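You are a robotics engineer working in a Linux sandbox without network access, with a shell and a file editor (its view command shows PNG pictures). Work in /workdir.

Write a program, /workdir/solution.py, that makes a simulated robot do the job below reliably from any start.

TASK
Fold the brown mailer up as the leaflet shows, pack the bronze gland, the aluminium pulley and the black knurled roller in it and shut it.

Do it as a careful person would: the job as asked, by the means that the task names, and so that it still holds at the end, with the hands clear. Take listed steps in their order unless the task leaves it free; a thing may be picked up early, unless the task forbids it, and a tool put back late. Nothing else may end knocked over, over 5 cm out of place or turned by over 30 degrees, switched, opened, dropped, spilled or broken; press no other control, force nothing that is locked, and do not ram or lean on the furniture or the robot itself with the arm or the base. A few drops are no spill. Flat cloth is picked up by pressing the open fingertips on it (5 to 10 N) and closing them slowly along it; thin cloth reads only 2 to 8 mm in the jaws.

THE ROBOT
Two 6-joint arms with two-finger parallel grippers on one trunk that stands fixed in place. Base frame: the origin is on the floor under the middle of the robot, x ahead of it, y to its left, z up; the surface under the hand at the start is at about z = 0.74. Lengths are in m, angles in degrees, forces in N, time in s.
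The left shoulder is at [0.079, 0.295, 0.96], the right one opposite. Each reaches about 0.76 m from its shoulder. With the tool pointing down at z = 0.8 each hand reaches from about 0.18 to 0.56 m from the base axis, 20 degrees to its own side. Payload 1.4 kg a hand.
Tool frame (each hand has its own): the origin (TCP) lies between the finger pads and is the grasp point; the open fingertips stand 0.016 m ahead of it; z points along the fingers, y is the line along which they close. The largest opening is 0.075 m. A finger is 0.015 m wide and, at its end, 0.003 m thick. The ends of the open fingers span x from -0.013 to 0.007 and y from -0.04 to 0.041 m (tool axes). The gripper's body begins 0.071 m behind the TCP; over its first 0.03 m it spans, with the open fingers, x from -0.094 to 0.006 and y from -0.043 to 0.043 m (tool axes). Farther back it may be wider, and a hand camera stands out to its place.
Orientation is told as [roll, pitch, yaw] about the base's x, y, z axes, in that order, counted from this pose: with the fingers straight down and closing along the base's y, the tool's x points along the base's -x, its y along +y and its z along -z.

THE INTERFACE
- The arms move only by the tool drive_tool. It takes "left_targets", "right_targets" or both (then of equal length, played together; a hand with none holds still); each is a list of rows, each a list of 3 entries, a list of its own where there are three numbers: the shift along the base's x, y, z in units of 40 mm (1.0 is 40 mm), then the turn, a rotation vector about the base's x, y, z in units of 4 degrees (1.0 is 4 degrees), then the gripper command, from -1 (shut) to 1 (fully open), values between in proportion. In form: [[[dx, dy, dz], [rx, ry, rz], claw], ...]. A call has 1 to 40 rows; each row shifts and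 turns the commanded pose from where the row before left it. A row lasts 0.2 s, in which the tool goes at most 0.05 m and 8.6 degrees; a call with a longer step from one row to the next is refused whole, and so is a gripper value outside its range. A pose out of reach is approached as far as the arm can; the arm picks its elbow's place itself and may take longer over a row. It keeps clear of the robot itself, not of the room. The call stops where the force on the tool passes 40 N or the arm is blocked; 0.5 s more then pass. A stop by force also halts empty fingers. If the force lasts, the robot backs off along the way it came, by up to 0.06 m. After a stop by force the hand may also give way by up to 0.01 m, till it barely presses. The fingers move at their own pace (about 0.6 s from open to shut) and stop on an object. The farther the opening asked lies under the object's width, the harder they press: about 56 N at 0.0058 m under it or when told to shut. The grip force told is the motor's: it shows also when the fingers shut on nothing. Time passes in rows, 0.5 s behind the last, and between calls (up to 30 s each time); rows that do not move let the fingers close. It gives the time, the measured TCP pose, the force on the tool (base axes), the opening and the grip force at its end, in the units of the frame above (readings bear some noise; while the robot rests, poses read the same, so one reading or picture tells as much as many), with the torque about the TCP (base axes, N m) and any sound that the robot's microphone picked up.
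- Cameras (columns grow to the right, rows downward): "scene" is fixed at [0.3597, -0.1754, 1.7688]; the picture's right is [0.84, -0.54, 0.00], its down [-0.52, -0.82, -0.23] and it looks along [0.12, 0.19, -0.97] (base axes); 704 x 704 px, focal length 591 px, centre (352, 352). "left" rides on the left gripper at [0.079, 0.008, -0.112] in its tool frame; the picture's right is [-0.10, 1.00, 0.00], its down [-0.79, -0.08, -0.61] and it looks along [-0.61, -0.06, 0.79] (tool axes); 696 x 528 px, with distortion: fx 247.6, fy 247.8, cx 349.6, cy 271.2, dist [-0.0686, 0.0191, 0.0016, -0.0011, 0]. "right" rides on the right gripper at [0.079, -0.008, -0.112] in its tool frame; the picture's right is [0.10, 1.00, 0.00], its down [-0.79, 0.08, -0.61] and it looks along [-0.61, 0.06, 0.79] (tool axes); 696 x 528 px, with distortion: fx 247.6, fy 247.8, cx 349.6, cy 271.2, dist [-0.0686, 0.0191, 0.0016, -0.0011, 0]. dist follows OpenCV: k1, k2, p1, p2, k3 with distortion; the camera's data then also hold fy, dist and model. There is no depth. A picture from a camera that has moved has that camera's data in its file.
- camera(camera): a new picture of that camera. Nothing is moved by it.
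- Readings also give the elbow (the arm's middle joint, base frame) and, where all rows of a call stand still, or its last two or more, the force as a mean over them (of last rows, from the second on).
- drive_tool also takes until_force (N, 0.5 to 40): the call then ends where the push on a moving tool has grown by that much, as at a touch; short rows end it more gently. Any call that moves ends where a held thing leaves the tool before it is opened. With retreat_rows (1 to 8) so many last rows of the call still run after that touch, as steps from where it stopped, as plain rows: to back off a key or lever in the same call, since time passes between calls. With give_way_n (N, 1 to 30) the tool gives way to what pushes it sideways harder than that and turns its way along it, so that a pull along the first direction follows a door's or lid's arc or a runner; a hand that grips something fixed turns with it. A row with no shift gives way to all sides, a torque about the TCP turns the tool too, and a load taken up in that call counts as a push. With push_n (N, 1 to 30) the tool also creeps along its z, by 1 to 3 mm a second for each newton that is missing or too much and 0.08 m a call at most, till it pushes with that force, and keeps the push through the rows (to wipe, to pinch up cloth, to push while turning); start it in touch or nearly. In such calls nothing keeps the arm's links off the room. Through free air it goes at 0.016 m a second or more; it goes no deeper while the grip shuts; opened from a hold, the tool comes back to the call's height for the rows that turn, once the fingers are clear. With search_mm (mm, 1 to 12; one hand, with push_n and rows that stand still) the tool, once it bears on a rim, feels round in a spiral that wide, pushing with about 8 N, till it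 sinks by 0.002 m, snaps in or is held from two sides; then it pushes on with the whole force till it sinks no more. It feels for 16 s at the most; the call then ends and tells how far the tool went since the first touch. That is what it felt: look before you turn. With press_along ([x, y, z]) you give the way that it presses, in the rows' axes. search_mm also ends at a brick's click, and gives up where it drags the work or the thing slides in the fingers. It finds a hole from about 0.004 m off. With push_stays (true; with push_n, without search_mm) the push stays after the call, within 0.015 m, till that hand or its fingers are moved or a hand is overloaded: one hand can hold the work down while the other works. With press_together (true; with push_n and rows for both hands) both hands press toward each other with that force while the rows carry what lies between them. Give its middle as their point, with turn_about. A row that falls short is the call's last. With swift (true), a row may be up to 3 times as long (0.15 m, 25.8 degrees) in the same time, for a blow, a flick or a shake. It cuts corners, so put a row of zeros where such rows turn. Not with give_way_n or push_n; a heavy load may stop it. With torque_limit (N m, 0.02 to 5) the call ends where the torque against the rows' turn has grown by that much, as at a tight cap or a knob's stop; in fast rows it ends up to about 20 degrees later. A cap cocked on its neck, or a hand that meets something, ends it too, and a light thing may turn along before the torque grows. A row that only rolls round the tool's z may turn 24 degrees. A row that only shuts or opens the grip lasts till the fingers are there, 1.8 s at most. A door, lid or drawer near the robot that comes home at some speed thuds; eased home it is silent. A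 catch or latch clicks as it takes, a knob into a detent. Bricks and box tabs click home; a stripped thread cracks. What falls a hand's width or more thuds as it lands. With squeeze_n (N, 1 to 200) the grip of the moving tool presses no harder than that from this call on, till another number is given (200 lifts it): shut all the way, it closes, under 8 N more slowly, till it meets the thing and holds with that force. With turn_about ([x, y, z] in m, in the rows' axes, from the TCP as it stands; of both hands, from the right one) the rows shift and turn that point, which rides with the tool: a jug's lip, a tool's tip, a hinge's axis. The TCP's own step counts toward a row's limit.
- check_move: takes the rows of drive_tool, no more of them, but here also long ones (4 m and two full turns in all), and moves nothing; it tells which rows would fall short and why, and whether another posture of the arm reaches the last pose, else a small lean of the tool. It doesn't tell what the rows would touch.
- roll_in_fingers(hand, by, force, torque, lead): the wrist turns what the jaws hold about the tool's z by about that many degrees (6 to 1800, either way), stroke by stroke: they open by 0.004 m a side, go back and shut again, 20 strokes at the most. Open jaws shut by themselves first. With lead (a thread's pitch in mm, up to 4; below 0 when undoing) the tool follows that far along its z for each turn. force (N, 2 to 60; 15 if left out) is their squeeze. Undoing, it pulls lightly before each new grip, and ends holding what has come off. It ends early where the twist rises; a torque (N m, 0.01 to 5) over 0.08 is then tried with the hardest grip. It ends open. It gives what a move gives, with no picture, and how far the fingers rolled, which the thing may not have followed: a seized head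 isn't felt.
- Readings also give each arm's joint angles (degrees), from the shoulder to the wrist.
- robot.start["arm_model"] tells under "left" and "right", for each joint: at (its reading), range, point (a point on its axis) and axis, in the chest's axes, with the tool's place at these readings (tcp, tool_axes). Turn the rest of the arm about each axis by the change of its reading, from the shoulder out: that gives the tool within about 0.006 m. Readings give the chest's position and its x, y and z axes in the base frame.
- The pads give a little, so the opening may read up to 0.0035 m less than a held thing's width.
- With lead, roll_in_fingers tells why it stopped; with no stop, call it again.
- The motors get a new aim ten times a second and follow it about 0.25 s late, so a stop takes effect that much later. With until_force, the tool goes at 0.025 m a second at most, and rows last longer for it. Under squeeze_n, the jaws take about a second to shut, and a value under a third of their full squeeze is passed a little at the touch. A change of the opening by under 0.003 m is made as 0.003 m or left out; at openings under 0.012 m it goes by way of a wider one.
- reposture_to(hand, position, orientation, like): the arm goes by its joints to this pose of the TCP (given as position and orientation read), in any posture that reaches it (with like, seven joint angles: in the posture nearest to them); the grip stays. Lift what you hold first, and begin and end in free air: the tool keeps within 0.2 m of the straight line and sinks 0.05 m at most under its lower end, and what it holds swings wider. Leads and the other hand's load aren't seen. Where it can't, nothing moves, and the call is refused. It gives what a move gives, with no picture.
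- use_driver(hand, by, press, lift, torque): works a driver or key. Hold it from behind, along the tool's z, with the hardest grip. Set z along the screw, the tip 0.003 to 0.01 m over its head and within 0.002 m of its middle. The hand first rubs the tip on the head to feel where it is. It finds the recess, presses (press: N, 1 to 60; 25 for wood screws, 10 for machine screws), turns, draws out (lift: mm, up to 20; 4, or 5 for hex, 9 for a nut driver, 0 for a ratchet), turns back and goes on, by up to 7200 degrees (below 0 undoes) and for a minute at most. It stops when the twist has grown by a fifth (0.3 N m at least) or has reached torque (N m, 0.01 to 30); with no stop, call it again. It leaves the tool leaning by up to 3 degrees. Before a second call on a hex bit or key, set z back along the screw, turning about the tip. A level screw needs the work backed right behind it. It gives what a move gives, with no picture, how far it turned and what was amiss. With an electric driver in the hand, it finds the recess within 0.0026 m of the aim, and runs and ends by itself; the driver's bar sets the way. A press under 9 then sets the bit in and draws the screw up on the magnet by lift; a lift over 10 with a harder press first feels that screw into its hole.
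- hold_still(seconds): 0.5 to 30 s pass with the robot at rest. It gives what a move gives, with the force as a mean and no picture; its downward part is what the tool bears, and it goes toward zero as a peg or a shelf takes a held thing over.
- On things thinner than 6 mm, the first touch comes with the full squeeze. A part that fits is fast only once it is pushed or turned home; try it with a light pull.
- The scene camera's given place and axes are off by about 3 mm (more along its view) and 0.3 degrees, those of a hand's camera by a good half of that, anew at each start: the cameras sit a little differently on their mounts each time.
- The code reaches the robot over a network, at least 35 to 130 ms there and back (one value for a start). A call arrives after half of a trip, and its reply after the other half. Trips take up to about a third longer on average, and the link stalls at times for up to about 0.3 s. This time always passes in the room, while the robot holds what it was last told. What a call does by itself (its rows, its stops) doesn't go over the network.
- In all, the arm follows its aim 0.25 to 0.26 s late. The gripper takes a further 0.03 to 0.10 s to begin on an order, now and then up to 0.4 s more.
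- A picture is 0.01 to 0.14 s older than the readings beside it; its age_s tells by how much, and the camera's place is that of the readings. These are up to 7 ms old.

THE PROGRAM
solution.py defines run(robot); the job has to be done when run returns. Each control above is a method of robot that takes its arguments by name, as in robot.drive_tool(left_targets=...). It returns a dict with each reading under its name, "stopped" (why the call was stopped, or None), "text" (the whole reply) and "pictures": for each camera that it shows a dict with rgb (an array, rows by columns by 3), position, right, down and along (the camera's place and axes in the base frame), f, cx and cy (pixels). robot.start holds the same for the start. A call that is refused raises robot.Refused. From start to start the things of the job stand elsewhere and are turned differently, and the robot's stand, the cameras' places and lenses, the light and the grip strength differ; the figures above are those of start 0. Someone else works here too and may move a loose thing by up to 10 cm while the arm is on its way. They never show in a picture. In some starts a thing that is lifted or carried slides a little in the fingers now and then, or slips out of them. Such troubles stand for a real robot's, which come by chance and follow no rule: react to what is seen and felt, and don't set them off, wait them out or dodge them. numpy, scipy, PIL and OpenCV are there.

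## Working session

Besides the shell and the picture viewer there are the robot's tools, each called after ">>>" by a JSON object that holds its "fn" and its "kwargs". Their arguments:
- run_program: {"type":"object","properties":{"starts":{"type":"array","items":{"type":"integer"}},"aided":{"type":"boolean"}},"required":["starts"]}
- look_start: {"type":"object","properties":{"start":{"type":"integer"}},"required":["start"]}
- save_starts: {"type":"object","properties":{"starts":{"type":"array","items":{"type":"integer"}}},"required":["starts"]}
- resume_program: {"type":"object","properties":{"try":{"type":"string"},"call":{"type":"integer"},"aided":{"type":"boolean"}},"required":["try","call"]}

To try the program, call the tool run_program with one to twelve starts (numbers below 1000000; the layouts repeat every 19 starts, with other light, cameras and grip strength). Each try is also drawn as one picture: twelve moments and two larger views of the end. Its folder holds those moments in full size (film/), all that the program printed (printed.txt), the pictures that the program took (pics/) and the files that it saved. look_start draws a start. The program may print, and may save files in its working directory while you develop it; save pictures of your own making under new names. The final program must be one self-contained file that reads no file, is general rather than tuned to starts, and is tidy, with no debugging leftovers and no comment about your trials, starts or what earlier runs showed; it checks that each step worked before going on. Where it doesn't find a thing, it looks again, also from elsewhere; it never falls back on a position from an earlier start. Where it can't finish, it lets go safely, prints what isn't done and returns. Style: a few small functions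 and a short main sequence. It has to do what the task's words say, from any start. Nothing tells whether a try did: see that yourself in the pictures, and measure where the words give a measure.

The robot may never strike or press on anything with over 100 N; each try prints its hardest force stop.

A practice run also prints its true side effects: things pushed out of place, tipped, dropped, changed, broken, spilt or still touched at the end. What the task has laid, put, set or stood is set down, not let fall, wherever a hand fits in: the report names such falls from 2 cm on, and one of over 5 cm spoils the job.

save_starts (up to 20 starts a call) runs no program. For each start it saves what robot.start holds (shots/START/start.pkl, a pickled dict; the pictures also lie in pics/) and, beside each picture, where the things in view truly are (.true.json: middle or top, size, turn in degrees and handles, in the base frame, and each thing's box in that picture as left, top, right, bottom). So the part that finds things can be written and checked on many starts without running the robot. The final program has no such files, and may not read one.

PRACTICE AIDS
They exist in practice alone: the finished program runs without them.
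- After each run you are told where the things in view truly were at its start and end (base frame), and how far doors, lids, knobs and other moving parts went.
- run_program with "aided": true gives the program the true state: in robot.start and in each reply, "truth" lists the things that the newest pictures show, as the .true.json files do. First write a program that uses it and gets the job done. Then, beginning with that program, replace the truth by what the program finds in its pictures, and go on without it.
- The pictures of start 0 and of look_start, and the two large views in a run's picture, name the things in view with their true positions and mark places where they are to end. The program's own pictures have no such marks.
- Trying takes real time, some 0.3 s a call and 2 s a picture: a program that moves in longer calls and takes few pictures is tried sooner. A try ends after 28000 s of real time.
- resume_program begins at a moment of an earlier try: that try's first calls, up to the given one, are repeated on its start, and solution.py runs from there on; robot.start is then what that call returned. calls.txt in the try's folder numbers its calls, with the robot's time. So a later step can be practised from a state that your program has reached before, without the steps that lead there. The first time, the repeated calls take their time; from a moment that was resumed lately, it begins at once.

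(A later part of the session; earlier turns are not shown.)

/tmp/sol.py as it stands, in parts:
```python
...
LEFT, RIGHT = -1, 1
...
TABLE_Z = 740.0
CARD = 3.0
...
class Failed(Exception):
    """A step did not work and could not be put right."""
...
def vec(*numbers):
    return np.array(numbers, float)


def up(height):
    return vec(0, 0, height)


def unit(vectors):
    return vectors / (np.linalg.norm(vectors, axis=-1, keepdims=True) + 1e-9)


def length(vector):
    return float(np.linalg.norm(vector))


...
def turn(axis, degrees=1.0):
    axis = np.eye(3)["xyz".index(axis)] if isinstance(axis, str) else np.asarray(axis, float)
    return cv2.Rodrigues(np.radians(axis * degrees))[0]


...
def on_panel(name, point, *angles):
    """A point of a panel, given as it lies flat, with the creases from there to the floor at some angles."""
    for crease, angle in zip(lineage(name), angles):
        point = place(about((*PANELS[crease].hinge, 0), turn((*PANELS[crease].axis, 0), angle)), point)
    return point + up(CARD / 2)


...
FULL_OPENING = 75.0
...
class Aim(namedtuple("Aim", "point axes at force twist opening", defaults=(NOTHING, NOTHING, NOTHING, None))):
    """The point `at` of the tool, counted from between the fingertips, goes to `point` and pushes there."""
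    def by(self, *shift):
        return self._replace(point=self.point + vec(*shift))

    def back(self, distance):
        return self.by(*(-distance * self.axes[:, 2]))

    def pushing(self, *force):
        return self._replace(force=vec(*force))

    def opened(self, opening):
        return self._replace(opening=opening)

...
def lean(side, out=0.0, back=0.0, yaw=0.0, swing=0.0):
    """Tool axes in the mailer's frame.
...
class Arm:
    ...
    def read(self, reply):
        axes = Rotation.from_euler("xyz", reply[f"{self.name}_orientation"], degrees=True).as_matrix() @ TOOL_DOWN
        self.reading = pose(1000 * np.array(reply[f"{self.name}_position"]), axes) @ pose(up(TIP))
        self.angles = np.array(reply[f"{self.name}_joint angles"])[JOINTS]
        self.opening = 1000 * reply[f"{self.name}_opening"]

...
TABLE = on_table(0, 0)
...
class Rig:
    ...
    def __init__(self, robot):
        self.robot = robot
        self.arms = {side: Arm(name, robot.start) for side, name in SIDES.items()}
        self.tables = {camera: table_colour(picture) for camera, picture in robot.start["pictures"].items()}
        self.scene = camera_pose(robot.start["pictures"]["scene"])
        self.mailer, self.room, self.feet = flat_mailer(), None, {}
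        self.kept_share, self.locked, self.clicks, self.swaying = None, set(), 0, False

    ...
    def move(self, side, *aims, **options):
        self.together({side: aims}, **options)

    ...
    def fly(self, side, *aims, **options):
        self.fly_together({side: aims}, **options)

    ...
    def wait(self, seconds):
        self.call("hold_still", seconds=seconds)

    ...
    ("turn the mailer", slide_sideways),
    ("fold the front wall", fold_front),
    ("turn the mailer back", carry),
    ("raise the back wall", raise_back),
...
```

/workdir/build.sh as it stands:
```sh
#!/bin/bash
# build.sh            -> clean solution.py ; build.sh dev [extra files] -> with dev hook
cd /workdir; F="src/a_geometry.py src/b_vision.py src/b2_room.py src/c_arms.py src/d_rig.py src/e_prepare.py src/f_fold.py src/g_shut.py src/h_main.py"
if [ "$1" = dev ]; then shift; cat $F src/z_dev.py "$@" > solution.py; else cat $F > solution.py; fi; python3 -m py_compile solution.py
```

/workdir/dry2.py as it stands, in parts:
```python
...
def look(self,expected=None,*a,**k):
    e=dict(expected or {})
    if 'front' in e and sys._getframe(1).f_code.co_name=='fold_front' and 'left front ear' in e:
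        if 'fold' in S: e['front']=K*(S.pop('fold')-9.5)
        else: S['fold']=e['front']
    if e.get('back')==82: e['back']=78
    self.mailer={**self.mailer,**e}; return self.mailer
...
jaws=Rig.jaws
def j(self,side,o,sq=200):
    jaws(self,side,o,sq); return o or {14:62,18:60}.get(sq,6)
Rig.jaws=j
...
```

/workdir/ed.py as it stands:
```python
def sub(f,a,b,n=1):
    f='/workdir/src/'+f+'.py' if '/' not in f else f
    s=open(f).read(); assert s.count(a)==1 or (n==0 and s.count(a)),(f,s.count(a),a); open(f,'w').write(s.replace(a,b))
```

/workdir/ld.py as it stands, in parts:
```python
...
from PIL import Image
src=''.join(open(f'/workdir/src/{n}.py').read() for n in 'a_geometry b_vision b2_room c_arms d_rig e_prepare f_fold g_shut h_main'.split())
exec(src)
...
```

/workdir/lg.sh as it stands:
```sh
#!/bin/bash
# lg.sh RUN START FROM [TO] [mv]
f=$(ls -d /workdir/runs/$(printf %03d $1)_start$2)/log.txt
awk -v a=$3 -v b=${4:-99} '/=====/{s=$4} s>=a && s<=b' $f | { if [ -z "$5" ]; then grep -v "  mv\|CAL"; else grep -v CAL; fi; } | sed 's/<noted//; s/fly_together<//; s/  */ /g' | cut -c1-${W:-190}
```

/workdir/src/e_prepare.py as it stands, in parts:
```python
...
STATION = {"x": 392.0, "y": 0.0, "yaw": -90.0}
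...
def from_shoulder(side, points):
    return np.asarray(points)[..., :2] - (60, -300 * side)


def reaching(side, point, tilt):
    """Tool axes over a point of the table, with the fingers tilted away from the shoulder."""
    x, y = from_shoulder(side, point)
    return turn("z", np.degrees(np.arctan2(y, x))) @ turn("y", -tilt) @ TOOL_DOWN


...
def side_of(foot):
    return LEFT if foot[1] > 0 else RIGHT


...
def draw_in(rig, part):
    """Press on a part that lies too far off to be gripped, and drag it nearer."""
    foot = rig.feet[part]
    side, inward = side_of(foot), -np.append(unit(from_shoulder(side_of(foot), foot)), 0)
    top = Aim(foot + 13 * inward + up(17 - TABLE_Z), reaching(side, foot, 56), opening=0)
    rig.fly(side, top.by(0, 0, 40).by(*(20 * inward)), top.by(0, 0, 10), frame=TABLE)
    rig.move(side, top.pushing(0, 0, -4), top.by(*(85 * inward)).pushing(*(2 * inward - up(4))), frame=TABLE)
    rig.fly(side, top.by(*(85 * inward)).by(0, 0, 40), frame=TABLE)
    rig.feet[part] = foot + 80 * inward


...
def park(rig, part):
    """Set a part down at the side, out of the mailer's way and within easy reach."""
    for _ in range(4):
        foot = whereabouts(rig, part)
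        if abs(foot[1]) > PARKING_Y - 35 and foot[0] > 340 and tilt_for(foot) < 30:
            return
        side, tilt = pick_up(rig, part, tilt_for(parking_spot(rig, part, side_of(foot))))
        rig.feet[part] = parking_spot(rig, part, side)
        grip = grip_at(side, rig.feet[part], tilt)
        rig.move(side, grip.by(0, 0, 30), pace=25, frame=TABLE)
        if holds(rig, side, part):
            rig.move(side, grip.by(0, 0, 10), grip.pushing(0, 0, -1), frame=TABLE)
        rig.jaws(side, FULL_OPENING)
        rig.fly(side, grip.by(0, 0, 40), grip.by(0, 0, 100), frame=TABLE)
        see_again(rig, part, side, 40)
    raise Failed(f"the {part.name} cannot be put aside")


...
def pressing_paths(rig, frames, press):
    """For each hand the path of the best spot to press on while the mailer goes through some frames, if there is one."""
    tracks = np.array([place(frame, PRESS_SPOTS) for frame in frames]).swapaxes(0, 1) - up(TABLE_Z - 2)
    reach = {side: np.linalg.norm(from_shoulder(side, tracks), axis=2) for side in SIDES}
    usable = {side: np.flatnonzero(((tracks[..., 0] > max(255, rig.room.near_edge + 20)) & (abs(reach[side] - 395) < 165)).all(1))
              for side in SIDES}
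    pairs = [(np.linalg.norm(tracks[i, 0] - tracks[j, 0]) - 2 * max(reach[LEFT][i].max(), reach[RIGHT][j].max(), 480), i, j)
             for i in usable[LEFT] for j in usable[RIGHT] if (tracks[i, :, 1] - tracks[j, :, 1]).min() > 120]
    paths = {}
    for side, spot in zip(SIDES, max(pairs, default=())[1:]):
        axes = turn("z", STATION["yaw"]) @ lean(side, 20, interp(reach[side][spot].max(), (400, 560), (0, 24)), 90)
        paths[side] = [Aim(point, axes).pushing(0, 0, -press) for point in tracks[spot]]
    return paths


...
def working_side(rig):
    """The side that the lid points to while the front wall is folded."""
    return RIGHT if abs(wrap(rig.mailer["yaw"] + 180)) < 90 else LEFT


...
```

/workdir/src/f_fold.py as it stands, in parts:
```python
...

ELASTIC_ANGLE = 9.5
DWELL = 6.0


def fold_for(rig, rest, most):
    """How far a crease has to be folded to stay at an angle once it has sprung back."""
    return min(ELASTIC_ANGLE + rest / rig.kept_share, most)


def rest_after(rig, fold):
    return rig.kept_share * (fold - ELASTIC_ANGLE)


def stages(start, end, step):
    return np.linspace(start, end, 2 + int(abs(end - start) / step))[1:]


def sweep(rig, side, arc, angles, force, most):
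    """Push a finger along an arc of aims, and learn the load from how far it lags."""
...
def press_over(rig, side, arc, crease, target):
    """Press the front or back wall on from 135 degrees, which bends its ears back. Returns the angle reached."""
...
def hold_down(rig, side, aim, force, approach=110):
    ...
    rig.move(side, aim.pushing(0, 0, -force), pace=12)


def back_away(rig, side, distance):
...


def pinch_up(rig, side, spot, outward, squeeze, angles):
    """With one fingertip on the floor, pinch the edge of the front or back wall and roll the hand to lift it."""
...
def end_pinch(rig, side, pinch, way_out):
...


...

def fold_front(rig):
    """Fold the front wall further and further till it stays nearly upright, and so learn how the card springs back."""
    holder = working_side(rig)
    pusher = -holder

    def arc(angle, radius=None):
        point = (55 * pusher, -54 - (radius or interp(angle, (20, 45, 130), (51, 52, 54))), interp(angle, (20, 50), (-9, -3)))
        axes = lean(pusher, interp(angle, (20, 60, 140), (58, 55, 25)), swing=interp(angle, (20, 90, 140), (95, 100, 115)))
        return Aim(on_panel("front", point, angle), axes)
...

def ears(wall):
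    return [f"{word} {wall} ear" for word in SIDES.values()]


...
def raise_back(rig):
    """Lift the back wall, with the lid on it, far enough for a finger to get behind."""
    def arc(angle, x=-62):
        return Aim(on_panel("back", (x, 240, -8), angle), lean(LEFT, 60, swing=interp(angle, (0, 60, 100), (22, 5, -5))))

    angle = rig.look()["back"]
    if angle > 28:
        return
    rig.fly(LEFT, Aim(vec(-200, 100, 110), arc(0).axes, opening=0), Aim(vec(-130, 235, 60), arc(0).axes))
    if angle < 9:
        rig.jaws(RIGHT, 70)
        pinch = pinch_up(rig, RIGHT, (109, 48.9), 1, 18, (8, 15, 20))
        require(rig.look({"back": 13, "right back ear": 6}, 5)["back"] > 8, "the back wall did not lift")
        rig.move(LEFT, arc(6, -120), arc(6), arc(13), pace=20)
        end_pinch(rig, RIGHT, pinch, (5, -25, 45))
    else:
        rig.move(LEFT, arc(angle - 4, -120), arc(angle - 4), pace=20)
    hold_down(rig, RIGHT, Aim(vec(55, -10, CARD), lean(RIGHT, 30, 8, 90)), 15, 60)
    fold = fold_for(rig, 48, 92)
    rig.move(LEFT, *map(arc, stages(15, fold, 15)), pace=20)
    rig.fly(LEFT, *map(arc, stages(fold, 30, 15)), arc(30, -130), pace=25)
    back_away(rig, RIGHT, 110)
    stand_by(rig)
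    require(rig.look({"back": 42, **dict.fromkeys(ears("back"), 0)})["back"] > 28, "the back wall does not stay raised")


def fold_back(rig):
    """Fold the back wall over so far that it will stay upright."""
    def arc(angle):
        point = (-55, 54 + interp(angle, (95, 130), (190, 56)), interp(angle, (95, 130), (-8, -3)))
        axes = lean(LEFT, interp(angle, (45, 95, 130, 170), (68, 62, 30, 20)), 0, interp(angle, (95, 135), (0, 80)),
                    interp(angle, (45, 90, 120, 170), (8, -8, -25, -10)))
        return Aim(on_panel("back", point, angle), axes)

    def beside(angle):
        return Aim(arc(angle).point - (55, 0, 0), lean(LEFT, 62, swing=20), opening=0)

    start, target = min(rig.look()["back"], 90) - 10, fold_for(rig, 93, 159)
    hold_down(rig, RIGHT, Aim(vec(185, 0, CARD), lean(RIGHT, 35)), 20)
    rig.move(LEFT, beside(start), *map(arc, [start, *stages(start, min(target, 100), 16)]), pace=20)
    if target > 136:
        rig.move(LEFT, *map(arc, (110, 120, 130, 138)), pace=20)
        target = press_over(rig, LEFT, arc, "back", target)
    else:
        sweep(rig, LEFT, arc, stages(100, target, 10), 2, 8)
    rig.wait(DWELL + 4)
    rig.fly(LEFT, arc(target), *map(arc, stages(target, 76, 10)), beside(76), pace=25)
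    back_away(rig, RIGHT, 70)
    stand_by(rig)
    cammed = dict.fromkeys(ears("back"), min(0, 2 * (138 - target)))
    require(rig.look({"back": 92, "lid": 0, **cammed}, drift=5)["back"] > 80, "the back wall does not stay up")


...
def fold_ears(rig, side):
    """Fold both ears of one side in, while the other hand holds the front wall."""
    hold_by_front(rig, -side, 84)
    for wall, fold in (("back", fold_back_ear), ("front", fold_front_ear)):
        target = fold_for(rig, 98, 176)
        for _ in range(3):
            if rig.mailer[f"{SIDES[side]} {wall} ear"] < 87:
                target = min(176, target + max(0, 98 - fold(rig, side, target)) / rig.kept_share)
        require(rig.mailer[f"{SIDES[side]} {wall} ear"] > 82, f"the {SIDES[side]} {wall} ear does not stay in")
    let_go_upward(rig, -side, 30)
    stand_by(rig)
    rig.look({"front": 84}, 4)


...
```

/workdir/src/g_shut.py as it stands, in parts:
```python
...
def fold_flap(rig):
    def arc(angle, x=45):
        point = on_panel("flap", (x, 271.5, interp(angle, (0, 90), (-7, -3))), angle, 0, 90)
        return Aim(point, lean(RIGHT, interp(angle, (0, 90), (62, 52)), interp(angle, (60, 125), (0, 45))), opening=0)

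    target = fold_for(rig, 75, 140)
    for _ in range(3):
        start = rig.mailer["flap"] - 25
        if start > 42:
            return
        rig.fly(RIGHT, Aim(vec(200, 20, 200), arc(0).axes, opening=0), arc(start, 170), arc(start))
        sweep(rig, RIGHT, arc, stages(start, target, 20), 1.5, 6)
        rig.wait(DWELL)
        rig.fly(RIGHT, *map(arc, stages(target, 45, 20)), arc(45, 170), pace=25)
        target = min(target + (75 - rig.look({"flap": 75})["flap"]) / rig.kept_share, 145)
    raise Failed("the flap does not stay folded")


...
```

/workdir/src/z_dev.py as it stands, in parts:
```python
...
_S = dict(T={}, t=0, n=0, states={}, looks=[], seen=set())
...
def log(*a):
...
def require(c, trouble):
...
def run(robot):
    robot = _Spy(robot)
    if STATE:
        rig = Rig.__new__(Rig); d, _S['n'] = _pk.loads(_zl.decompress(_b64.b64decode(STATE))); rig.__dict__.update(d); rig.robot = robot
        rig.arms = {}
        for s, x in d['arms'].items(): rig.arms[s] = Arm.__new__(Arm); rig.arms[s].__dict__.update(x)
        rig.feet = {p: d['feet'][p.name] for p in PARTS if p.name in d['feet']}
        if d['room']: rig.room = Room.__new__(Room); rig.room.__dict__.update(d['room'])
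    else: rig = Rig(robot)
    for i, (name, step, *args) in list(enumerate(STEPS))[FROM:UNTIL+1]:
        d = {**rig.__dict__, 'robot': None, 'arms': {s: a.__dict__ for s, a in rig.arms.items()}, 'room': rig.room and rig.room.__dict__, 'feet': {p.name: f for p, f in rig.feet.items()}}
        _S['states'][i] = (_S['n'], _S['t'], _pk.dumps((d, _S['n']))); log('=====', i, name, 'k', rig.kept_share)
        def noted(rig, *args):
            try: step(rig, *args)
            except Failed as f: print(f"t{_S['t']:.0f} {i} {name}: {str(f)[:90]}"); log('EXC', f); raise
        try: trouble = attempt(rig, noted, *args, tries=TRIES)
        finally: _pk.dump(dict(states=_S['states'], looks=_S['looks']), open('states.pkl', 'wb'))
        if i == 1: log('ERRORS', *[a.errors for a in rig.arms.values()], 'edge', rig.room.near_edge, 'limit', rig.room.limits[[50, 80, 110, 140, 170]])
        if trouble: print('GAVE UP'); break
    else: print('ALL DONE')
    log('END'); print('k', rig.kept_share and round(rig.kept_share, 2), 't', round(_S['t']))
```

```bash
cd /workdir && cat > /tmp/e1.py <<'E'
from ed import sub
# stroke: lean follows reach
sub('e_prepare', '''        axes = turn("z", STATION["yaw"]) @ lean(side, 20, interp(reach[side][spot].max(), (400, 560), (0, 24)), 90)
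        paths[side] = [Aim(point, axes).pushing(0, 0, -press) for point in tracks[spot]]
''', '''        axes = [turn("z", STATION["yaw"]) @ lean(side, 20, back, 90) for back in interp(reach[side][spot], (400, 560), (0, 24))]
        paths[side] = [Aim(*aim).pushing(0, 0, -press) for aim in zip(tracks[spot], axes)]
''')
sub('e_prepare', '''            rig.move(side, grip.by(0, 0, 10), grip.pushing(0, 0, -1), frame=TABLE)
''', '''            rig.move(side, grip.pushing(0, 0, -1), pace=4, frame=TABLE)
''')
sub('e_prepare', '''    """Press on a part that lies too far off to be gripped, and drag it nearer."""
    foot = rig.feet[part]
    side, inward = side_of(foot), -np.append(unit(from_shoulder(side_of(foot), foot)), 0)
    top = Aim(foot + 13 * inward + up(17 - TABLE_Z), reaching(side, foot, 56), opening=0)
    rig.fly(side, top.by(0, 0, 40).by(*(20 * inward)), top.by(0, 0, 10), frame=TABLE)
    rig.move(side, top.pushing(0, 0, -4), top.by(*(85 * inward)).pushing(*(2 * inward - up(4))), frame=TABLE)
    rig.fly(side, top.by(*(85 * inward)).by(0, 0, 40), frame=TABLE)
    rig.feet[part] = foot + 80 * inward
''', '''    """Take a far part between the very ends of the fingers and drag it nearer."""
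    foot, side = rig.feet[part], side_of(rig.feet[part])
    outward = np.append(from_shoulder(side, foot), 0)
    grip = Aim(foot - up(TABLE_Z - 7) - unit(outward) * max(-3, length(outward) - 712), reaching(side, foot, 54))
    nearer = grip.by(*(-80 * unit(outward)))
    rig.move(side, nearer.by(0, 0, 12), grip, grip, pace=12, frame=TABLE)
    rig.jaws(side, 0, 25)
    rig.move(side, nearer, frame=TABLE)
    rig.jaws(side, FULL_OPENING)
    rig.feet[part] = foot - 80 * unit(outward)
''')
# constant spring-back
sub('f_fold', '''ELASTIC_ANGLE = 9.5
''', '''ELASTIC_ANGLE = 9.5
KEPT_SHARE = 0.63
''')
import re
s=open('src/f_fold.py').read()
a=s.index('def fold_front(rig):'); b=s.index('def ears(wall):')
s=s[:a]+'''def lift_flap(rig):
    """Bend the flap up a little, so that a finger will get under the lid."""
    side = working_side(rig)
    for _ in range(3):
        if rig.mailer["flap"] > 16:
            return
        rig.jaws(side, FULL_OPENING)
        pinch = pinch_up(rig, side, (0, 218), 1, 15, stages(0, 48, 7))
        rig.wait(DWELL / 2)
        end_pinch(rig, side, pinch, (0, -30, 45))
        rig.look({"flap": 22})
    raise Failed("the flap does not lift")


def fold_front(rig):
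    """Fold the front wall over so far that it will stay nearly upright."""
    holder = working_side(rig)
    pusher = -holder

    def arc(angle, radius=None):
        point = (55 * pusher, -54 - (radius or interp(angle, (20, 45, 130), (51, 52, 54))), interp(angle, (20, 50), (-9, -3)))
        axes = lean(pusher, interp(angle, (20, 60, 140), (58, 55, 25)), swing=interp(angle, (20, 90, 140), (95, 100, 115)))
        return Aim(on_panel("front", point, angle), axes)

    angle = rig.look()["front"]
    wedge = Aim(vec(55 * pusher, -135, 10), arc(0).axes)
    rig.fly(pusher, wedge.by(0, -55, 60).opened(0), wedge.by(0, -50, 15))
    if angle < 16:
        rig.jaws(holder, FULL_OPENING)
        pinch = pinch_up(rig, holder, (22 * holder, -47), -1, 14, (6, 12, 17, 22))
        require(rig.look({"front": 20}, 6)["front"] > 12, "the front wall did not lift")
        rig.move(pusher, wedge, arc(17), arc(23), pace=15)
        end_pinch(rig, holder, pinch, (0, 25, 35))
        angle = 23
    else:
        rig.move(pusher, wedge.by(0, 0, 0.3 * angle), arc(angle - 8), pace=15)
    hold_down(rig, holder, Aim(vec(-15 * holder, 15, CARD), lean(holder, 0, -25, 90)), 20, 35)
    target = fold_for(83)
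    for _ in range(3):
        sweep(rig, pusher, arc, stages(angle, 138, 16), 5, 9)
        press_over(rig, pusher, arc, "front", target)
        rig.wait(DWELL)
        angle = 62
        rig.move(pusher, *map(arc, stages(138, angle, 20)), pace=25)
        rest = rig.look({"front": 83, **dict.fromkeys(ears("front"), -5)}, 15)["front"]
        require(rest > 50, "the finger slipped off the front wall")
        if rest > 76:
            break
        target = min(162, target + (83 - rest) / KEPT_SHARE)
    rig.fly(pusher, arc(angle, 90), Aim(vec(100 * pusher, -230, 130), lean(pusher, 30, swing=80)))
    back_away(rig, holder, 110)
    require(rig.look({"front": rest}, 4)["front"] > 66, "the front wall does not stay up")


'''+s[b:]
a=s.index('def fold_for('); b=s.index('def stages(')
s=s[:a]+'''def fold_for(rest):
    """How far a crease has to be folded to stay at an angle once it has sprung back."""
    return ELASTIC_ANGLE + rest / KEPT_SHARE


def rest_after(fold):
    return KEPT_SHARE * (fold - ELASTIC_ANGLE)


'''+s[b:]
s=s.replace('rest_after(rig, ','rest_after(').replace('rig.kept_share','KEPT_SHARE').replace('fold_for(rig, 48, 92)','fold_for(48)').replace('fold_for(rig, 98, 176)','fold_for(98)')
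a=s.index('    angle = rig.look()["back"]\n    if angle > 28'); b=s.index('    fold = fold_for(48)')
s=s[:a]+'''    angle = rig.look()["back"]
    if angle > 28:
        return
    under = arc(angle - 4) if angle > 9 else Aim(vec(-69, 268, 2), arc(0).axes).pushing(1, 0, -1.5)
    hold_down(rig, RIGHT, Aim(vec(55, -10, CARD), lean(RIGHT, 30, 8, 90)), 15)
    rig.fly(LEFT, Aim(vec(-200, 100, 110), under.axes, opening=0), Aim(under.point + (-45, 0, 25), under.axes))
    rig.move(LEFT, under.by(-45, 0, 0), under, under, under.by(0, -4, 28).pushing(0, 0, 1), arc(max(angle, 18)), pace=8)
    require(rig.look({"back": 18, "lid": 4}, 6, drift=6)["back"] > 8, "the finger did not get under the flap")
'''+s[b:]
s=s.replace('stages(15, fold, 15)','stages(20, fold, 15)')
a=s.index('    start, target = min(rig.look()["back"], 90) - 10'); b=s.index('    rig.wait(DWELL + 4)')
s=s[:a]+'''    start = min(rig.look()["back"], 90) - 10
    hold_down(rig, RIGHT, Aim(vec(185, 0, CARD), lean(RIGHT, 35)), 20)
    rig.move(LEFT, beside(start), *map(arc, [start, *stages(start, 100, 16), 110, 120, 130, 138]), pace=20)
    target = press_over(rig, LEFT, arc, "back", fold_for(93))
'''+s[b:]
open('src/f_fold.py','w').write(s)
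s=open('src/g_shut.py').read()
s=s.replace('rest_after(rig, ','rest_after(').replace('rig.kept_share','KEPT_SHARE').replace('fold_for(rig, 75, 140)','fold_for(75)')
open('src/g_shut.py','w').write(s)
sub('d_rig','self.kept_share, self.locked, self.clicks, self.swaying = None, set(), 0, False','self.locked, self.clicks, self.swaying = set(), 0, False')
sub('h_main','''    ("fold the front wall", fold_front),
''','''    ("lift the flap", lift_flap),
    ("fold the front wall", fold_front),
''')
sub('z_dev',"log('=====', i, name, 'k', rig.kept_share)","log('=====', i, name)")
sub('z_dev',"print('k', rig.kept_share and round(rig.kept_share, 2), 't', round(_S['t']))","print('t', round(_S['t']))")
sub('a_geometry' ,'"""Fold','"""Fold')
E
python3 /tmp/e1.py; grep -n "kept_share" src/*.py; python3 - <<'E'
s=open('/workdir/dry2.py').read()
a=s.index("    if 'front' in e and"); b=s.index("    if e.get('back')==82")
s=s[:a]+s[b:]
s=s.replace("{14:62,18:60}","{14:62,15:62}")
open('/workdir/dry2.py','w').write(s)
E
for s in 0 16 4; do python3 dry2.py $s; done 2>&1 | cut -c1-220
```

```text
mailer [438, 74, -60] edge 276.0
call 96  raise_back:1193  l UNREACH=-3@12/12 J3
call 97  raise_back:1194  l UNREACH=-6@5/23 J3
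dry ok 1 367 calls 635 s
mailer [313, 54, -97] edge 184.0
dry ok 2 374 calls 643 s
mailer [500, -4, 35] edge 232.0
call 87  raise_back:1193  l UNREACH=-3@12/12 J3
call 88  raise_back:1194  l UNREACH=-6@5/23 J3
dry ok 2 358 calls 612 s
```

```bash
cd /workdir && python3 - <<'E'
from ed import sub
sub('f_fold','lean(LEFT, 60, swing=interp(angle, (0, 60, 100), (22, 5, -5)))','lean(LEFT, 60, swing=interp(angle, (0, 20, 60, 100), (30, 20, 5, -5)))')
E
for s in 0 4; do python3 dry2.py $s; done 2>&1 | cut -c1-220; echo "UNTIL, TRIES = 99, 1" > /tmp/x.py; ./build.sh dev /tmp/x.py
```

```text
mailer [438, 74, -60] edge 276.0
dry ok 1 367 calls 635 s
mailer [500, -4, 35] edge 232.0
dry ok 2 358 calls 613 s
```

>>> {"fn": "run_program", "kwargs": {"starts": [0,16,4,10], "aided": true}}

```text
start 0: the program ran to its end; ended at 325 s after 228 calls; force stops 0; side effects: none; picture: runs/085_start0/film.png
truly, at the start (base frame, m): brown mailer middle [0.438, 0.074, 0.741], turned -60.0 degrees; bronze gland middle [0.469, 0.304, 0.748], turned 146.0 degrees; brown mailer inside top [0.442, 0.076, 0.743], turned -60.0 degrees; aluminium pulley middle [0.77, 0.261, 0.748], turned 176.0 degrees; black knurled roller middle [0.632, -0.307, 0.748], turned 83.0 degrees; brown mailer right front ear middle [0.423, -0.072, 0.741], turned to -0.0 degrees (shut 90.0, open 0.0); brown mailer left wall top middle [0.354, 0.22, 0.741], turned to 0.0 degrees (shut 90.0, open 0.0); brown mailer left inner wall middle [0.336, 0.25, 0.741], turned to 0.0 degrees (shut 90.0, open 0.0); brown mailer left outer wall middle [0.372, 0.188, 0.741], turned to -0.0 degrees (shut 90.0, open 0.0); brown mailer front wall middle [0.363, 0.031, 0.741], turned to 0.0 degrees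 (shut 90.0, open 0.0); brown mailer left front ear middle [0.305, 0.134, 0.741], turned to -0.0 degrees (shut 90.0, open 0.0); brown mailer left back ear middle [0.453, 0.22, 0.741], turned to 0.0 degrees (shut 90.0, open 0.0); brown mailer right outer wall middle [0.504, -0.04, 0.741], turned to -0.0 degrees (shut 90.0, open 0.0); brown mailer right wall top middle [0.522, -0.071, 0.741], turned to 0.0 degrees (shut 90.0, open 0.0); brown mailer right inner wall middle [0.54, -0.102, 0.741], turned to 0.0 degrees (shut 90.0, open 0.0); brown mailer left lid wing middle [0.532, 0.257, 0.741], turned to 0.0 degrees (shut 90.0, open 0.0)
truly, at the end (base frame, m): brown mailer middle [0.406, -0.001, 0.742], turned -91.0 degrees; bronze gland middle [0.374, 0.435, 0.748], turned 169.0 degrees; brown mailer inside top [0.41, -0.001, 0.743], turned -91.0 degrees; aluminium pulley middle [0.473, 0.441, 0.748], turned -163.0 degrees; black knurled roller middle [0.373, -0.437, 0.748], turned 59.0 degrees; brown mailer right inner wall middle [0.404, -0.204, 0.742], turned to -0.0 degrees (shut 90.0, open 0.0); brown mailer left inner wall middle [0.407, 0.203, 0.742], turned to -0.0 degrees (shut 90.0, open 0.0); brown mailer right wall top middle [0.404, -0.169, 0.742], turned to -0.0 degrees (shut 90.0, open 0.0); brown mailer left wall top middle [0.407, 0.167, 0.742], turned to -0.0 degrees (shut 90.0, open 0.0); brown mailer left front ear middle [0.345, 0.119, 0.772], turned to -0.9 degrees (shut 90.0, open 0.0); brown mailer right front ear middle [0.343, -0.119, 0.772], turned to -0.9 degrees (shut 90.0, open 0.0); brown mailer left outer wall middle [0.407, 0.131, 0.742], turned to 0.0 degrees (shut 90.0, open 0.0); brown mailer right outer wall middle [0.404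, -0.132, 0.742], turned to 0.1 degrees (shut 90.0, open 0.0); brown mailer left back ear middle [0.489, 0.117, 0.755], turned to 0.1 degrees (shut 90.0, open 0.0); brown mailer right back ear middle [0.487, -0.12, 0.755], turned to 0.1 degrees (shut 90.0, open 0.0); brown mailer left lid wing middle [0.563, 0.109, 0.8], turned to 0.1 degrees (shut 90.0, open 0.0)
truly, parts that move: brown mailer right front ear turns from 90 (shut) to 0 (open) degrees: -0 at the start, -9.8 to -0 on the way, -0.9 at the end; brown mailer left wall top turns from 90 (shut) to 0 (open) degrees: 0 at the start, 0 to 0 on the way, -0 at the end; brown mailer left inner wall turns from 90 (shut) to 0 (open) degrees: 0 at the start, 0 to 0 on the way, -0 at the end; brown mailer left outer wall turns from 90 (shut) to 0 (open) degrees: -0 at the start, -0 to 0.1 on the way, 0 at the end; brown mailer front wall turns from 90 (shut) to 0 (open) degrees: 0 at the start, 0 to 139.7 on the way, 77.6 at the end; brown mailer left front ear turns from 90 (shut) to 0 (open) degrees: -0 at the start, -9.8 to -0 on the way, -0.9 at the end; brown mailer left back ear turns from 90 (shut) to 0 (open) degrees: 0 at the start, 0 to 0.1 on the way, 0.1 at the end; brown mailer right outer wall turns from 90 (shut) to 0 (open) degrees: -0 at the start, -0 to 0.1 on the way, 0.1 at the end
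t314 9 raise the back wall: the back wall does not stay raised
GAVE UP
t 325

start 16: the program ran to its end; ended at 286 s after 211 calls; force stops 0; side effects: none; picture: runs/085_start16/film.png
truly, at the start (base frame, m): brown mailer middle [0.313, 0.054, 0.741], turned -97.0 degrees; bronze gland middle [0.54, 0.201, 0.748], turned 119.0 degrees; brown mailer inside top [0.317, 0.054, 0.743], turned -97.0 degrees; aluminium pulley middle [0.314, 0.379, 0.748], turned 23.0 degrees; black knurled roller middle [0.449, -0.222, 0.748], turned 167.0 degrees; brown mailer left wall top middle [0.334, 0.221, 0.741], turned to 0.0 degrees (shut 90.0, open 0.0); brown mailer left outer wall middle [0.329, 0.184, 0.741], turned to -0.0 degrees (shut 90.0, open 0.0); brown mailer left inner wall middle [0.338, 0.256, 0.741], turned to 0.0 degrees (shut 90.0, open 0.0); brown mailer left back ear middle [0.413, 0.161, 0.741], turned to 0.0 degrees (shut 90.0, open 0.0); brown mailer left front ear middle [0.243, 0.183, 0.741], turned to -0.0 degrees (shut 90.0, open 0.0); brown mailer right outer wall middle [0.297, -0.076, 0.741], turned to -0.0 degrees (shut 90.0, open 0.0); brown mailer right front ear middle [0.213, -0.053, 0.741], turned to -0.0 degrees (shut 90.0, open 0.0); brown mailer right wall top middle [0.292, -0.113, 0.741], turned to 0.0 degrees (shut 90.0, open 0.0); brown mailer front wall middle [0.227, 0.065, 0.741], turned to 0.0 degrees (shut 90.0, open 0.0); brown mailer right inner wall middle [0.288, -0.148, 0.741], turned to 0.0 degrees (shut 90.0, open 0.0); brown mailer right back ear middle [0.383, -0.075, 0.741], turned to 0.0 degrees (shut 90.0, open 0.0)
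truly, at the end (base frame, m): brown mailer middle [0.348, -0.004, 0.741], turned -90.0 degrees; bronze gland middle [0.367, 0.433, 0.748], turned 153.0 degrees; brown mailer inside top [0.352, -0.004, 0.743], turned -90.0 degrees; aluminium pulley middle [0.454, 0.43, 0.748], turned 24.0 degrees; brown mailer left inner wall middle [0.349, 0.199, 0.742], turned to 0.0 degrees (shut 90.0, open 0.0); brown mailer right inner wall middle [0.347, -0.208, 0.742], turned to -0.0 degrees (shut 90.0, open 0.0); brown mailer left wall top middle [0.349, 0.164, 0.742], turned to -0.0 degrees (shut 90.0, open 0.0); brown mailer right wall top middle [0.347, -0.172, 0.742], turned to -0.0 degrees (shut 90.0, open 0.0); brown mailer left front ear middle [0.288, 0.115, 0.772], turned to -0.8 degrees (shut 90.0, open 0.0); brown mailer left outer wall middle [0.349, 0.127, 0.742], turned to 0.1 degrees (shut 90.0, open 0.0); brown mailer right front ear middle [0.287, -0.123, 0.772], turned to -0.8 degrees (shut 90.0, open 0.0); brown mailer right outer wall middle [0.347, -0.136, 0.742], turned to 0.1 degrees (shut 90.0, open 0.0); brown mailer right back ear middle [0.433, -0.123, 0.742], turned to 0.1 degrees (shut 90.0, open 0.0); brown mailer left back ear middle [0.434, 0.114, 0.742], turned to 0.2 degrees (shut 90.0, open 0.0); brown mailer right lid wing middle [0.52, -0.116, 0.742], turned to 0.1 degrees (shut 90.0, open 0.0); brown mailer left lid wing middle [0.521, 0.106, 0.742], turned to 0.2 degrees (shut 90.0, open 0.0)
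truly, parts that move: brown mailer left wall top turns from 90 (shut) to 0 (open) degrees: 0 at the start, 0 to 0 on the way, -0 at the end; brown mailer left outer wall turns from 90 (shut) to 0 (open) degrees: -0 at the start, -0 to 0.2 on the way, 0.1 at the end; brown mailer left inner wall turns from 90 (shut) to 0 (open) degrees: 0 at the start, 0 to 0.1 on the way, 0 at the end; brown mailer left back ear turns from 90 (shut) to 0 (open) degrees: 0 at the start, 0 to 0.2 on the way, 0.2 at the end; brown mailer left front ear turns from 90 (shut) to 0 (open) degrees: -0 at the start, -10.2 to -0 on the way, -0.8 at the end; brown mailer right outer wall turns from 90 (shut) to 0 (open) degrees: -0 at the start, -0 to 0.1 on the way, 0.1 at the end; brown mailer right front ear turns from 90 (shut) to 0 (open) degrees: -0 at the start, -10.2 to -0 on the way, -0.8 at the end; brown mailer right wall top turns from 90 (shut) to 0 (open) degrees: 0 at the start, 0 to 0 on the way, -0 at the end
t273 9 raise the back wall: the finger did not get under the flap
GAVE UP
t 286

start 4: the program ran to its end; ended at 176 s after 137 calls; force stops 0; side effects: none; picture: runs/085_start4/film.png
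truly, at the start (base frame, m): brown mailer middle [0.5, -0.004, 0.741], turned 35.0 degrees; bronze gland middle [0.38, 0.416, 0.748], turned 142.0 degrees; brown mailer inside top [0.497, 0.0, 0.743], turned 35.0 degrees; aluminium pulley middle [0.486, 0.318, 0.748], turned -1.0 degrees; black knurled roller middle [0.382, -0.178, 0.748], turned -124.0 degrees; brown mailer tuck flap middle [0.355, 0.205, 0.741], turned to -0.0 degrees (shut 90.0, open 0.0); brown mailer lid middle [0.401, 0.138, 0.741], turned to -0.0 degrees (shut 90.0, open 0.0); brown mailer left back ear middle [0.353, -0.001, 0.741], turned to 0.0 degrees (shut 90.0, open 0.0); brown mailer left inner wall middle [0.332, -0.12, 0.741], turned to 0.0 degrees (shut 90.0, open 0.0); brown mailer left wall top middle [0.362, -0.099, 0.741], turned to 0.0 degrees (shut 90.0, open 0.0); brown mailer left lid wing middle [0.31, 0.075, 0.741], turned to 0.0 degrees (shut 90.0, open 0.0); brown mailer left outer wall middle [0.391, -0.079, 0.741], turned to -0.0 degrees (shut 90.0, open 0.0); brown mailer right lid wing middle [0.493, 0.201, 0.741], turned to 0.0 degrees (shut 90.0, open 0.0); brown mailer back wall middle [0.45, 0.068, 0.741], turned to -0.0 degrees (shut 90.0, open 0.0); brown mailer left front ear middle [0.451, -0.142, 0.741], turned to -0.0 degrees (shut 90.0, open 0.0); brown mailer right back ear middle [0.549, 0.134, 0.741], turned to 0.0 degrees (shut 90.0, open 0.0)
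truly, at the end (base frame, m): brown mailer middle [0.402, 0.045, 0.742], turned -16.0 degrees; bronze gland middle [0.38, 0.416, 0.748], turned 142.0 degrees; brown mailer inside top [0.403, 0.049, 0.743], turned -16.0 degrees; aluminium pulley middle [0.546, 0.433, 0.748], turned 11.0 degrees; brown mailer left lid wing middle [0.343, 0.241, 0.742], turned to 0.0 degrees (shut 90.0, open 0.0); brown mailer lid middle [0.45, 0.211, 0.742], turned to -0.0 degrees (shut 90.0, open 0.0); brown mailer tuck flap middle [0.472, 0.287, 0.754], turned to 24.2 degrees (shut 90.0, open 0.0); brown mailer left back ear middle [0.312, 0.16, 0.742], turned to 0.0 degrees (shut 90.0, open 0.0); brown mailer back wall middle [0.426, 0.129, 0.742], turned to 0.0 degrees (shut 90.0, open 0.0); brown mailer left outer wall middle [0.276, 0.081, 0.742], turned to 0.0 degrees (shut 90.0, open 0.0); brown mailer left wall top middle [0.241, 0.091, 0.742], turned to -0.0 degrees (shut 90.0, open 0.0); brown mailer right lid wing middle [0.557, 0.18, 0.742], turned to 0.0 degrees (shut 90.0, open 0.0); brown mailer front wall middle [0.378, -0.038, 0.741], turned to -0.0 degrees (shut 90.0, open 0.0); brown mailer left inner wall middle [0.206, 0.101, 0.741], turned to 0.0 degrees (shut 90.0, open 0.0); brown mailer right front ear middle [0.492, -0.07, 0.742], turned to 0.1 degrees (shut 90.0, open 0.0); brown mailer right back ear middle [0.54, 0.094, 0.742], turned to 0.0 degrees (shut 90.0, open 0.0)
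truly, parts that move: brown mailer tuck flap turns from 90 (shut) to 0 (open) degrees: -0 at the start, -0 to 49.7 on the way, 24.2 at the end; brown mailer lid turns from 90 (shut) to 0 (open) degrees: -0 at the start, -0 to -0 on the way, -0 at the end; brown mailer left back ear turns from 90 (shut) to 0 (open) degrees: 0 at the start, 0 to 0 on the way, 0 at the end; brown mailer left inner wall turns from 90 (shut) to 0 (open) degrees: 0 at the start, 0 to 0 on the way, 0 at the end; brown mailer left wall top turns from 90 (shut) to 0 (open) degrees: 0 at the start, 0 to 0 on the way, -0 at the end; brown mailer left lid wing turns from 90 (shut) to 0 (open) degrees: 0 at the start, 0 to 0 on the way, 0 at the end; brown mailer left outer wall turns from 90 (shut) to 0 (open) degrees: -0 at the start, -0 to -0 on the way, 0 at the end; brown mailer right lid wing turns from 90 (shut) to 0 (open) degrees: 0 at the start, 0 to 0 on the way, 0 at the end
t164 7 fold the front wall: the fingers missed the wall's edge
GAVE UP
t 176

start 10: the program ran to its end; ended at 213 s after 157 calls; force stops 0; side effects: none; picture: runs/085_start10/film.png
truly, at the start (base frame, m): brown mailer middle [0.371, 0.037, 0.741], turned -101.0 degrees; bronze gland middle [0.336, 0.265, 0.748], turned -47.0 degrees; brown mailer inside top [0.375, 0.036, 0.743], turned -101.0 degrees; aluminium pulley middle [0.535, 0.243, 0.748], turned -148.0 degrees; black knurled roller middle [0.556, -0.235, 0.748], turned 101.0 degrees; brown mailer right outer wall middle [0.346, -0.092, 0.741], turned to -0.0 degrees (shut 90.0, open 0.0); brown mailer left front ear middle [0.31, 0.17, 0.741], turned to -0.0 degrees (shut 90.0, open 0.0); brown mailer right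 wall top middle [0.339, -0.128, 0.741], turned to 0.0 degrees (shut 90.0, open 0.0); brown mailer left outer wall middle [0.397, 0.166, 0.741], turned to -0.0 degrees (shut 90.0, open 0.0); brown mailer left wall top middle [0.404, 0.201, 0.741], turned to 0.0 degrees (shut 90.0, open 0.0); brown mailer right front ear middle [0.265, -0.064, 0.741], turned to -0.0 degrees (shut 90.0, open 0.0); brown mailer right inner wall middle [0.333, -0.163, 0.741], turned to 0.0 degrees (shut 90.0, open 0.0); brown mailer left inner wall middle [0.41, 0.236, 0.741], turned to 0.0 degrees (shut 90.0, open 0.0); brown mailer right back ear middle [0.433, -0.096, 0.741], turned to 0.0 degrees (shut 90.0, open 0.0); brown mailer left back ear middle [0.478, 0.137, 0.741], turned to 0.0 degrees (shut 90.0, open 0.0); brown mailer front wall middle [0.286, 0.053, 0.741], turned to 0.0 degrees (shut 90.0, open 0.0)
truly, at the end (base frame, m): brown mailer middle [0.402, -0.05, 0.742], turned -160.0 degrees; bronze gland middle [0.371, 0.442, 0.748], turned -16.0 degrees; brown mailer inside top [0.403, -0.054, 0.743], turned -160.0 degrees; aluminium pulley middle [0.462, 0.442, 0.748], turned -122.0 degrees; black knurled roller middle [0.367, -0.436, 0.748], turned 69.0 degrees; brown mailer right lid wing middle [0.356, -0.25, 0.742], turned to 0.0 degrees (shut 90.0, open 0.0); brown mailer right back ear middle [0.319, -0.171, 0.742], turned to 0.0 degrees (shut 90.0, open 0.0); brown mailer lid middle [0.461, -0.212, 0.742], turned to -0.0 degrees (shut 90.0, open 0.0); brown mailer tuck flap middle [0.488, -0.286, 0.754], turned to 24.4 degrees (shut 90.0, open 0.0); brown mailer back wall middle [0.431, -0.132, 0.742], turned to 0.0 degrees (shut 90.0, open 0.0); brown mailer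 right outer wall middle [0.278, -0.095, 0.742], turned to 0.0 degrees (shut 90.0, open 0.0); brown mailer right wall top middle [0.244, -0.107, 0.742], turned to 0.0 degrees (shut 90.0, open 0.0); brown mailer right inner wall middle [0.21, -0.119, 0.742], turned to 0.0 degrees (shut 90.0, open 0.0); brown mailer left lid wing middle [0.565, -0.174, 0.742], turned to 0.0 degrees (shut 90.0, open 0.0); brown mailer left front ear middle [0.484, 0.071, 0.742], turned to 0.0 degrees (shut 90.0, open 0.0); brown mailer front wall middle [0.372, 0.032, 0.741], turned to -0.0 degrees (shut 90.0, open 0.0)
truly, parts that move: brown mailer right outer wall turns from 90 (shut) to 0 (open) degrees: -0 at the start, -0 to -0 on the way, 0 at the end; brown mailer left front ear turns from 90 (shut) to 0 (open) degrees: -0 at the start, -0 to -0 on the way, 0 at the end; brown mailer right wall top turns from 90 (shut) to 0 (open) degrees: 0 at the start, 0 to 0 on the way, 0 at the end; brown mailer left outer wall turns from 90 (shut) to 0 (open) degrees: -0 at the start, -0 to -0 on the way, 0 at the end; brown mailer left wall top turns from 90 (shut) to 0 (open) degrees: 0 at the start, 0 to 0 on the way, -0 at the end; brown mailer right front ear turns from 90 (shut) to 0 (open) degrees: -0 at the start, -0 to -0 on the way, 0 at the end; brown mailer right inner wall turns from 90 (shut) to 0 (open) degrees: 0 at the start, 0 to 0 on the way, 0 at the end; brown mailer left inner wall turns from 90 (shut) to 0 (open) degrees: 0 at the start, 0 to 0 on the way, 0 at the end
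t201 7 fold the front wall: the fingers missed the wall's edge
GAVE UP
t 213
```

```bash
cd /workdir && W=170 ./lg.sh 85 4 6 7 mv | head -42; echo; W=170 ./lg.sh 85 10 7 7 mv | head -10; echo; W=170 ./lg.sh 85 0 9 9 mv | head -24; echo; W=170 ./lg.sh 85 16 9 9 mv | head -12
```

```text
[101 t116] ===== 6 lift the flap
[102 t118] jaws l 75.0 -> 75.1 0.0
[103 t121] mv fly l [ 0. 218. 18.] e[1.7 0.2 1.6]
[104 t122] mv fly l [ 0. 218. 9.] e[-0.3 -0.3 -0.7]
[105 t124] mv move<pinch_up l [ 0. 218. 3.] e[-1.8 -2.3 -5.6] F[ 0. -4. -24.]
[106 t130] jaws l 0 -> 63.6 15.2
[107 t131] mv move<pinch_up l [ 0. 218. 3.] e[-1.5 -0.7 -5.5] F[ 0. -4. -24.]
[108 t132] mv move<pinch_up l [ 0. 218. 3.] e[-1.4 -1.6 -5.6] F[ 0. -4. -24.]
[109 t133] mv move<pinch_up l [ 0. 218. 3.] e[-1. -2.2 -5.5] F[ 0. -4. -24.]
[110 t135] mv move<pinch_up l [ 0. 218. 3.] e[-0.6 0.8 -6.4] F[ 0. -4. -24.]
[111 t136] mv move<pinch_up l [ 0. 218. 3.] e[-0.9 0.4 -7. ] F[ 0. -4. -24.]
[112 t136] mv move<pinch_up l [ 0. 218. 3.] e[-0.4 0.2 -7.5] F[ 0. -4. -24.]
[113 t137] mv move<pinch_up l [ 0. 218. 3.] e[ 0.2 0.2 -7.4] F[ 0. -4. -24.]
[115 t142] mv end_pinch<lift_flap l [ 0. 218. 3.] e[-0.6 5.6 -1.5] F[ 0. 0. -12.]
[116 t143] mv fly l [ 0. 188. 48.] e[-2.3 5.9 -4. ]
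[120 t145] LOOK lift_flap [400.5 46.1 -16.2] [ 0.5 7.1 -0.2] sh0.94 Fl=26(24)
[120 t145] ===== 7 fold the front wall
[123 t145] LOOK fold_front [400.5 46.2 -16.2] [ 0.5 7.2 -0.2] sh0.94 Fl=26(24)
[124 t149] mv fly r [ 55. -185. 25.] e[-0.7 0.1 2.7]
[125 t150] jaws l 75.0 -> 74.7 0.1
[126 t153] mv fly l [-22. -47. 18.] e[3.3 1. 4. ]
[127 t154] mv fly l [-22. -47. 9.] e[1.2 2.1 3. ]
[128 t155] mv fly l [-22. -47. 9.] e[0.8 0.3 0.3]
[129 t158] mv move<pinch_up l [-22. -47. 3.] e[-0.4 1.8 -2.5] F[ 0. 4. -24.]
[130 t164] jaws l 0 -> 23.7 7.9
[130 t164] FAILED the fingers missed the wall's edge
[130 t164] EXC the fingers missed the wall's edge
[131 t165] mv move<let_go l [-20.8 -86.4 0.2] e[ 1.4 -0.5 5.1]
[132 t166] jaws l 53.5 -> 53.6 0.1
[133 t169] !! : row 12 (row 12: joint 4 at its end (1 is at the shoulder); short by 0.005 m and 0.0 degrees)
[133 t169] mv fly l [-19.4 -86.3 190. ] e[ 8.5 -7.7 -12.2]
[134 t170] mv move<let_go r [ 54.4 -185. 27.5] e[ 0.2 -0.2 0.2]
[135 t171] jaws r 0 -> 0.0 40.6
[136 t174] mv fly r [ 49. -244.1 157.1] e[-2.3 1.6 -1.8]
[137 t176] mv stand_by l [-235. -20. 160.] e[-12.7 -8.5 -0.9] r [235. -20. 160.] e[-0.6 0.5 -0.2]
[137 t176] END

[138 t179] ===== 7 fold the front wall
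[141 t179] LOOK fold_front [ 398.5 -51.5 -160. ] [-2.5 -2.5 0. ] sh0.90 Fl=24
[142 t184] mv fly l [ -55. -185. 25.] e[ 0.9 -1.6 2.3]
[143 t185] jaws r 75.0 -> 74.9 0.0
[144 t188] mv fly r [ 22. -47. 18.] e[-1.5 3.2 2.8]
[145 t189] mv fly r [ 22. -47. 9.] e[-1.5 3.1 2. ]
[146 t190] mv fly r [ 22. -47. 9.] e[-0.5 1.9 0.3]
[147 t191] mv fly r [ 22. -47. 9.] e[-0.3 1.9 0.3]
[148 t192] mv fly r [ 22. -47. 9.] e[-0.2 1.6 0.2]
[149 t194] mv move<pinch_up r [ 22. -47. 3.] e[ 2.4 1.3 -1.8] F[ 0. 4. -24.]

[202 t282] ===== 9 raise the back wall
[205 t282] LOOK raise_back [397.2 0.6 -89.5] [-6.8 1.6 0.5] sh0.95 F=76 Fl=24
[206 t287] mv fly r [ 55. -10. 7.] e[1.6 1.2 1.1]
[207 t289] mv move<hold_down r [ 55. -10. 3.] e[ 1.2 -3.1 0.5] F[ 0. 0. -15.]
[208 t293] mv fly l [-114. 268. 27.] e[-0.4 -2.5 -3.7]
[209 t298] mv move<raise_back l [-62. 233.4 51.4] e[-11.2 20.1 0.6]
[213 t299] LOOK raise_back [397.9 0.6 -90. ] [-7.1 1.6 0. ] sh0.91 F=76 B=10(8) Lid=5(7) Fl=28
[214 t304] mv move<raise_back l [-62. 76. 186.4] e[-2.3 9.6 -2.2]
[215 t307] mv fly l [-130. 219.1 87.6] e[2.4 2.5 5.2]
[216 t310] mv fly r [111. -24.5 99. ] e[-0.3 1.1 -4.3]
[217 t313] mv stand_by l [-235. -20. 160.] e[ 1.4 -0.2 -4.6] r [235. -20. 160.] e[-1.5 0.4 -2.7]
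[221 t314] LOOK raise_back [398.4 0.9 -90.3] [-7.6 1.9 0.7] sh0.91 F=77 B=25 Lid=8 Fl=26
[221 t314] FAILED the back wall does not stay raised
[221 t314] EXC the back wall does not stay raised
[222 t316] mv move<let_go l [-232.6 -27. 156.7] e[ 0.4 0.5 -0.1]
[223 t317] jaws l 0 -> 0.0 43.1
[224 t319] mv fly l [-267.8 -42.7 260.2] e[ 1.7 0.2 -3.4]
[225 t320] mv move<let_go r [234.5 -24.9 157.4] e[-0.2 1.6 -1.5]
[226 t321] jaws r 0 -> 0.0 39.8
[227 t323] mv fly r [269.4 -40.1 261.1] e[-1.4 -0.7 -6.1]
[228 t325] mv stand_by l [-235. -20. 160.] e[0.4 3.2 1.7] r [235. -20. 160.] e[2.9 1.8 0.6]
[228 t325] END

[193 t256] ===== 9 raise the back wall
[196 t256] LOOK raise_back [346.6 0.2 -90.3] [-1.4 4.2 -0.3] sh0.94 F=77 Fl=24 ro=-3(0)
[197 t261] mv fly r [ 55. -10. 7.] e[ 2.2 -2. 1. ]
[198 t263] mv move<hold_down r [ 55. -10. 3.] e[ 5.1 -3.4 1.6] F[ 0. 0. -15.]
[199 t266] mv fly l [-114. 268. 27.] e[-3. 6.2 15.1]
[200 t272] mv move<raise_back l [-62. 233.4 51.4] e[-10.1 22.6 -7. ]
[204 t273] LOOK raise_back [346.7 0.1 -90.5] [-1.3 4.1 -0.5] sh0.90 F=78 B=6 Lid=8 Fl=32(33) lo=-3
[204 t273] FAILED the finger did not get under the flap
[204 t273] EXC the finger did not get under the flap
[205 t274] mv move<let_go l [-73.3 255.5 44. ] e[-2.1 2.8 -7.7]
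[206 t275] jaws l 0 -> 0.0 45.1
[207 t278] mv fly l [-126.8 228. 155.9] e[ 5.8 -2.5 -14.1]
```

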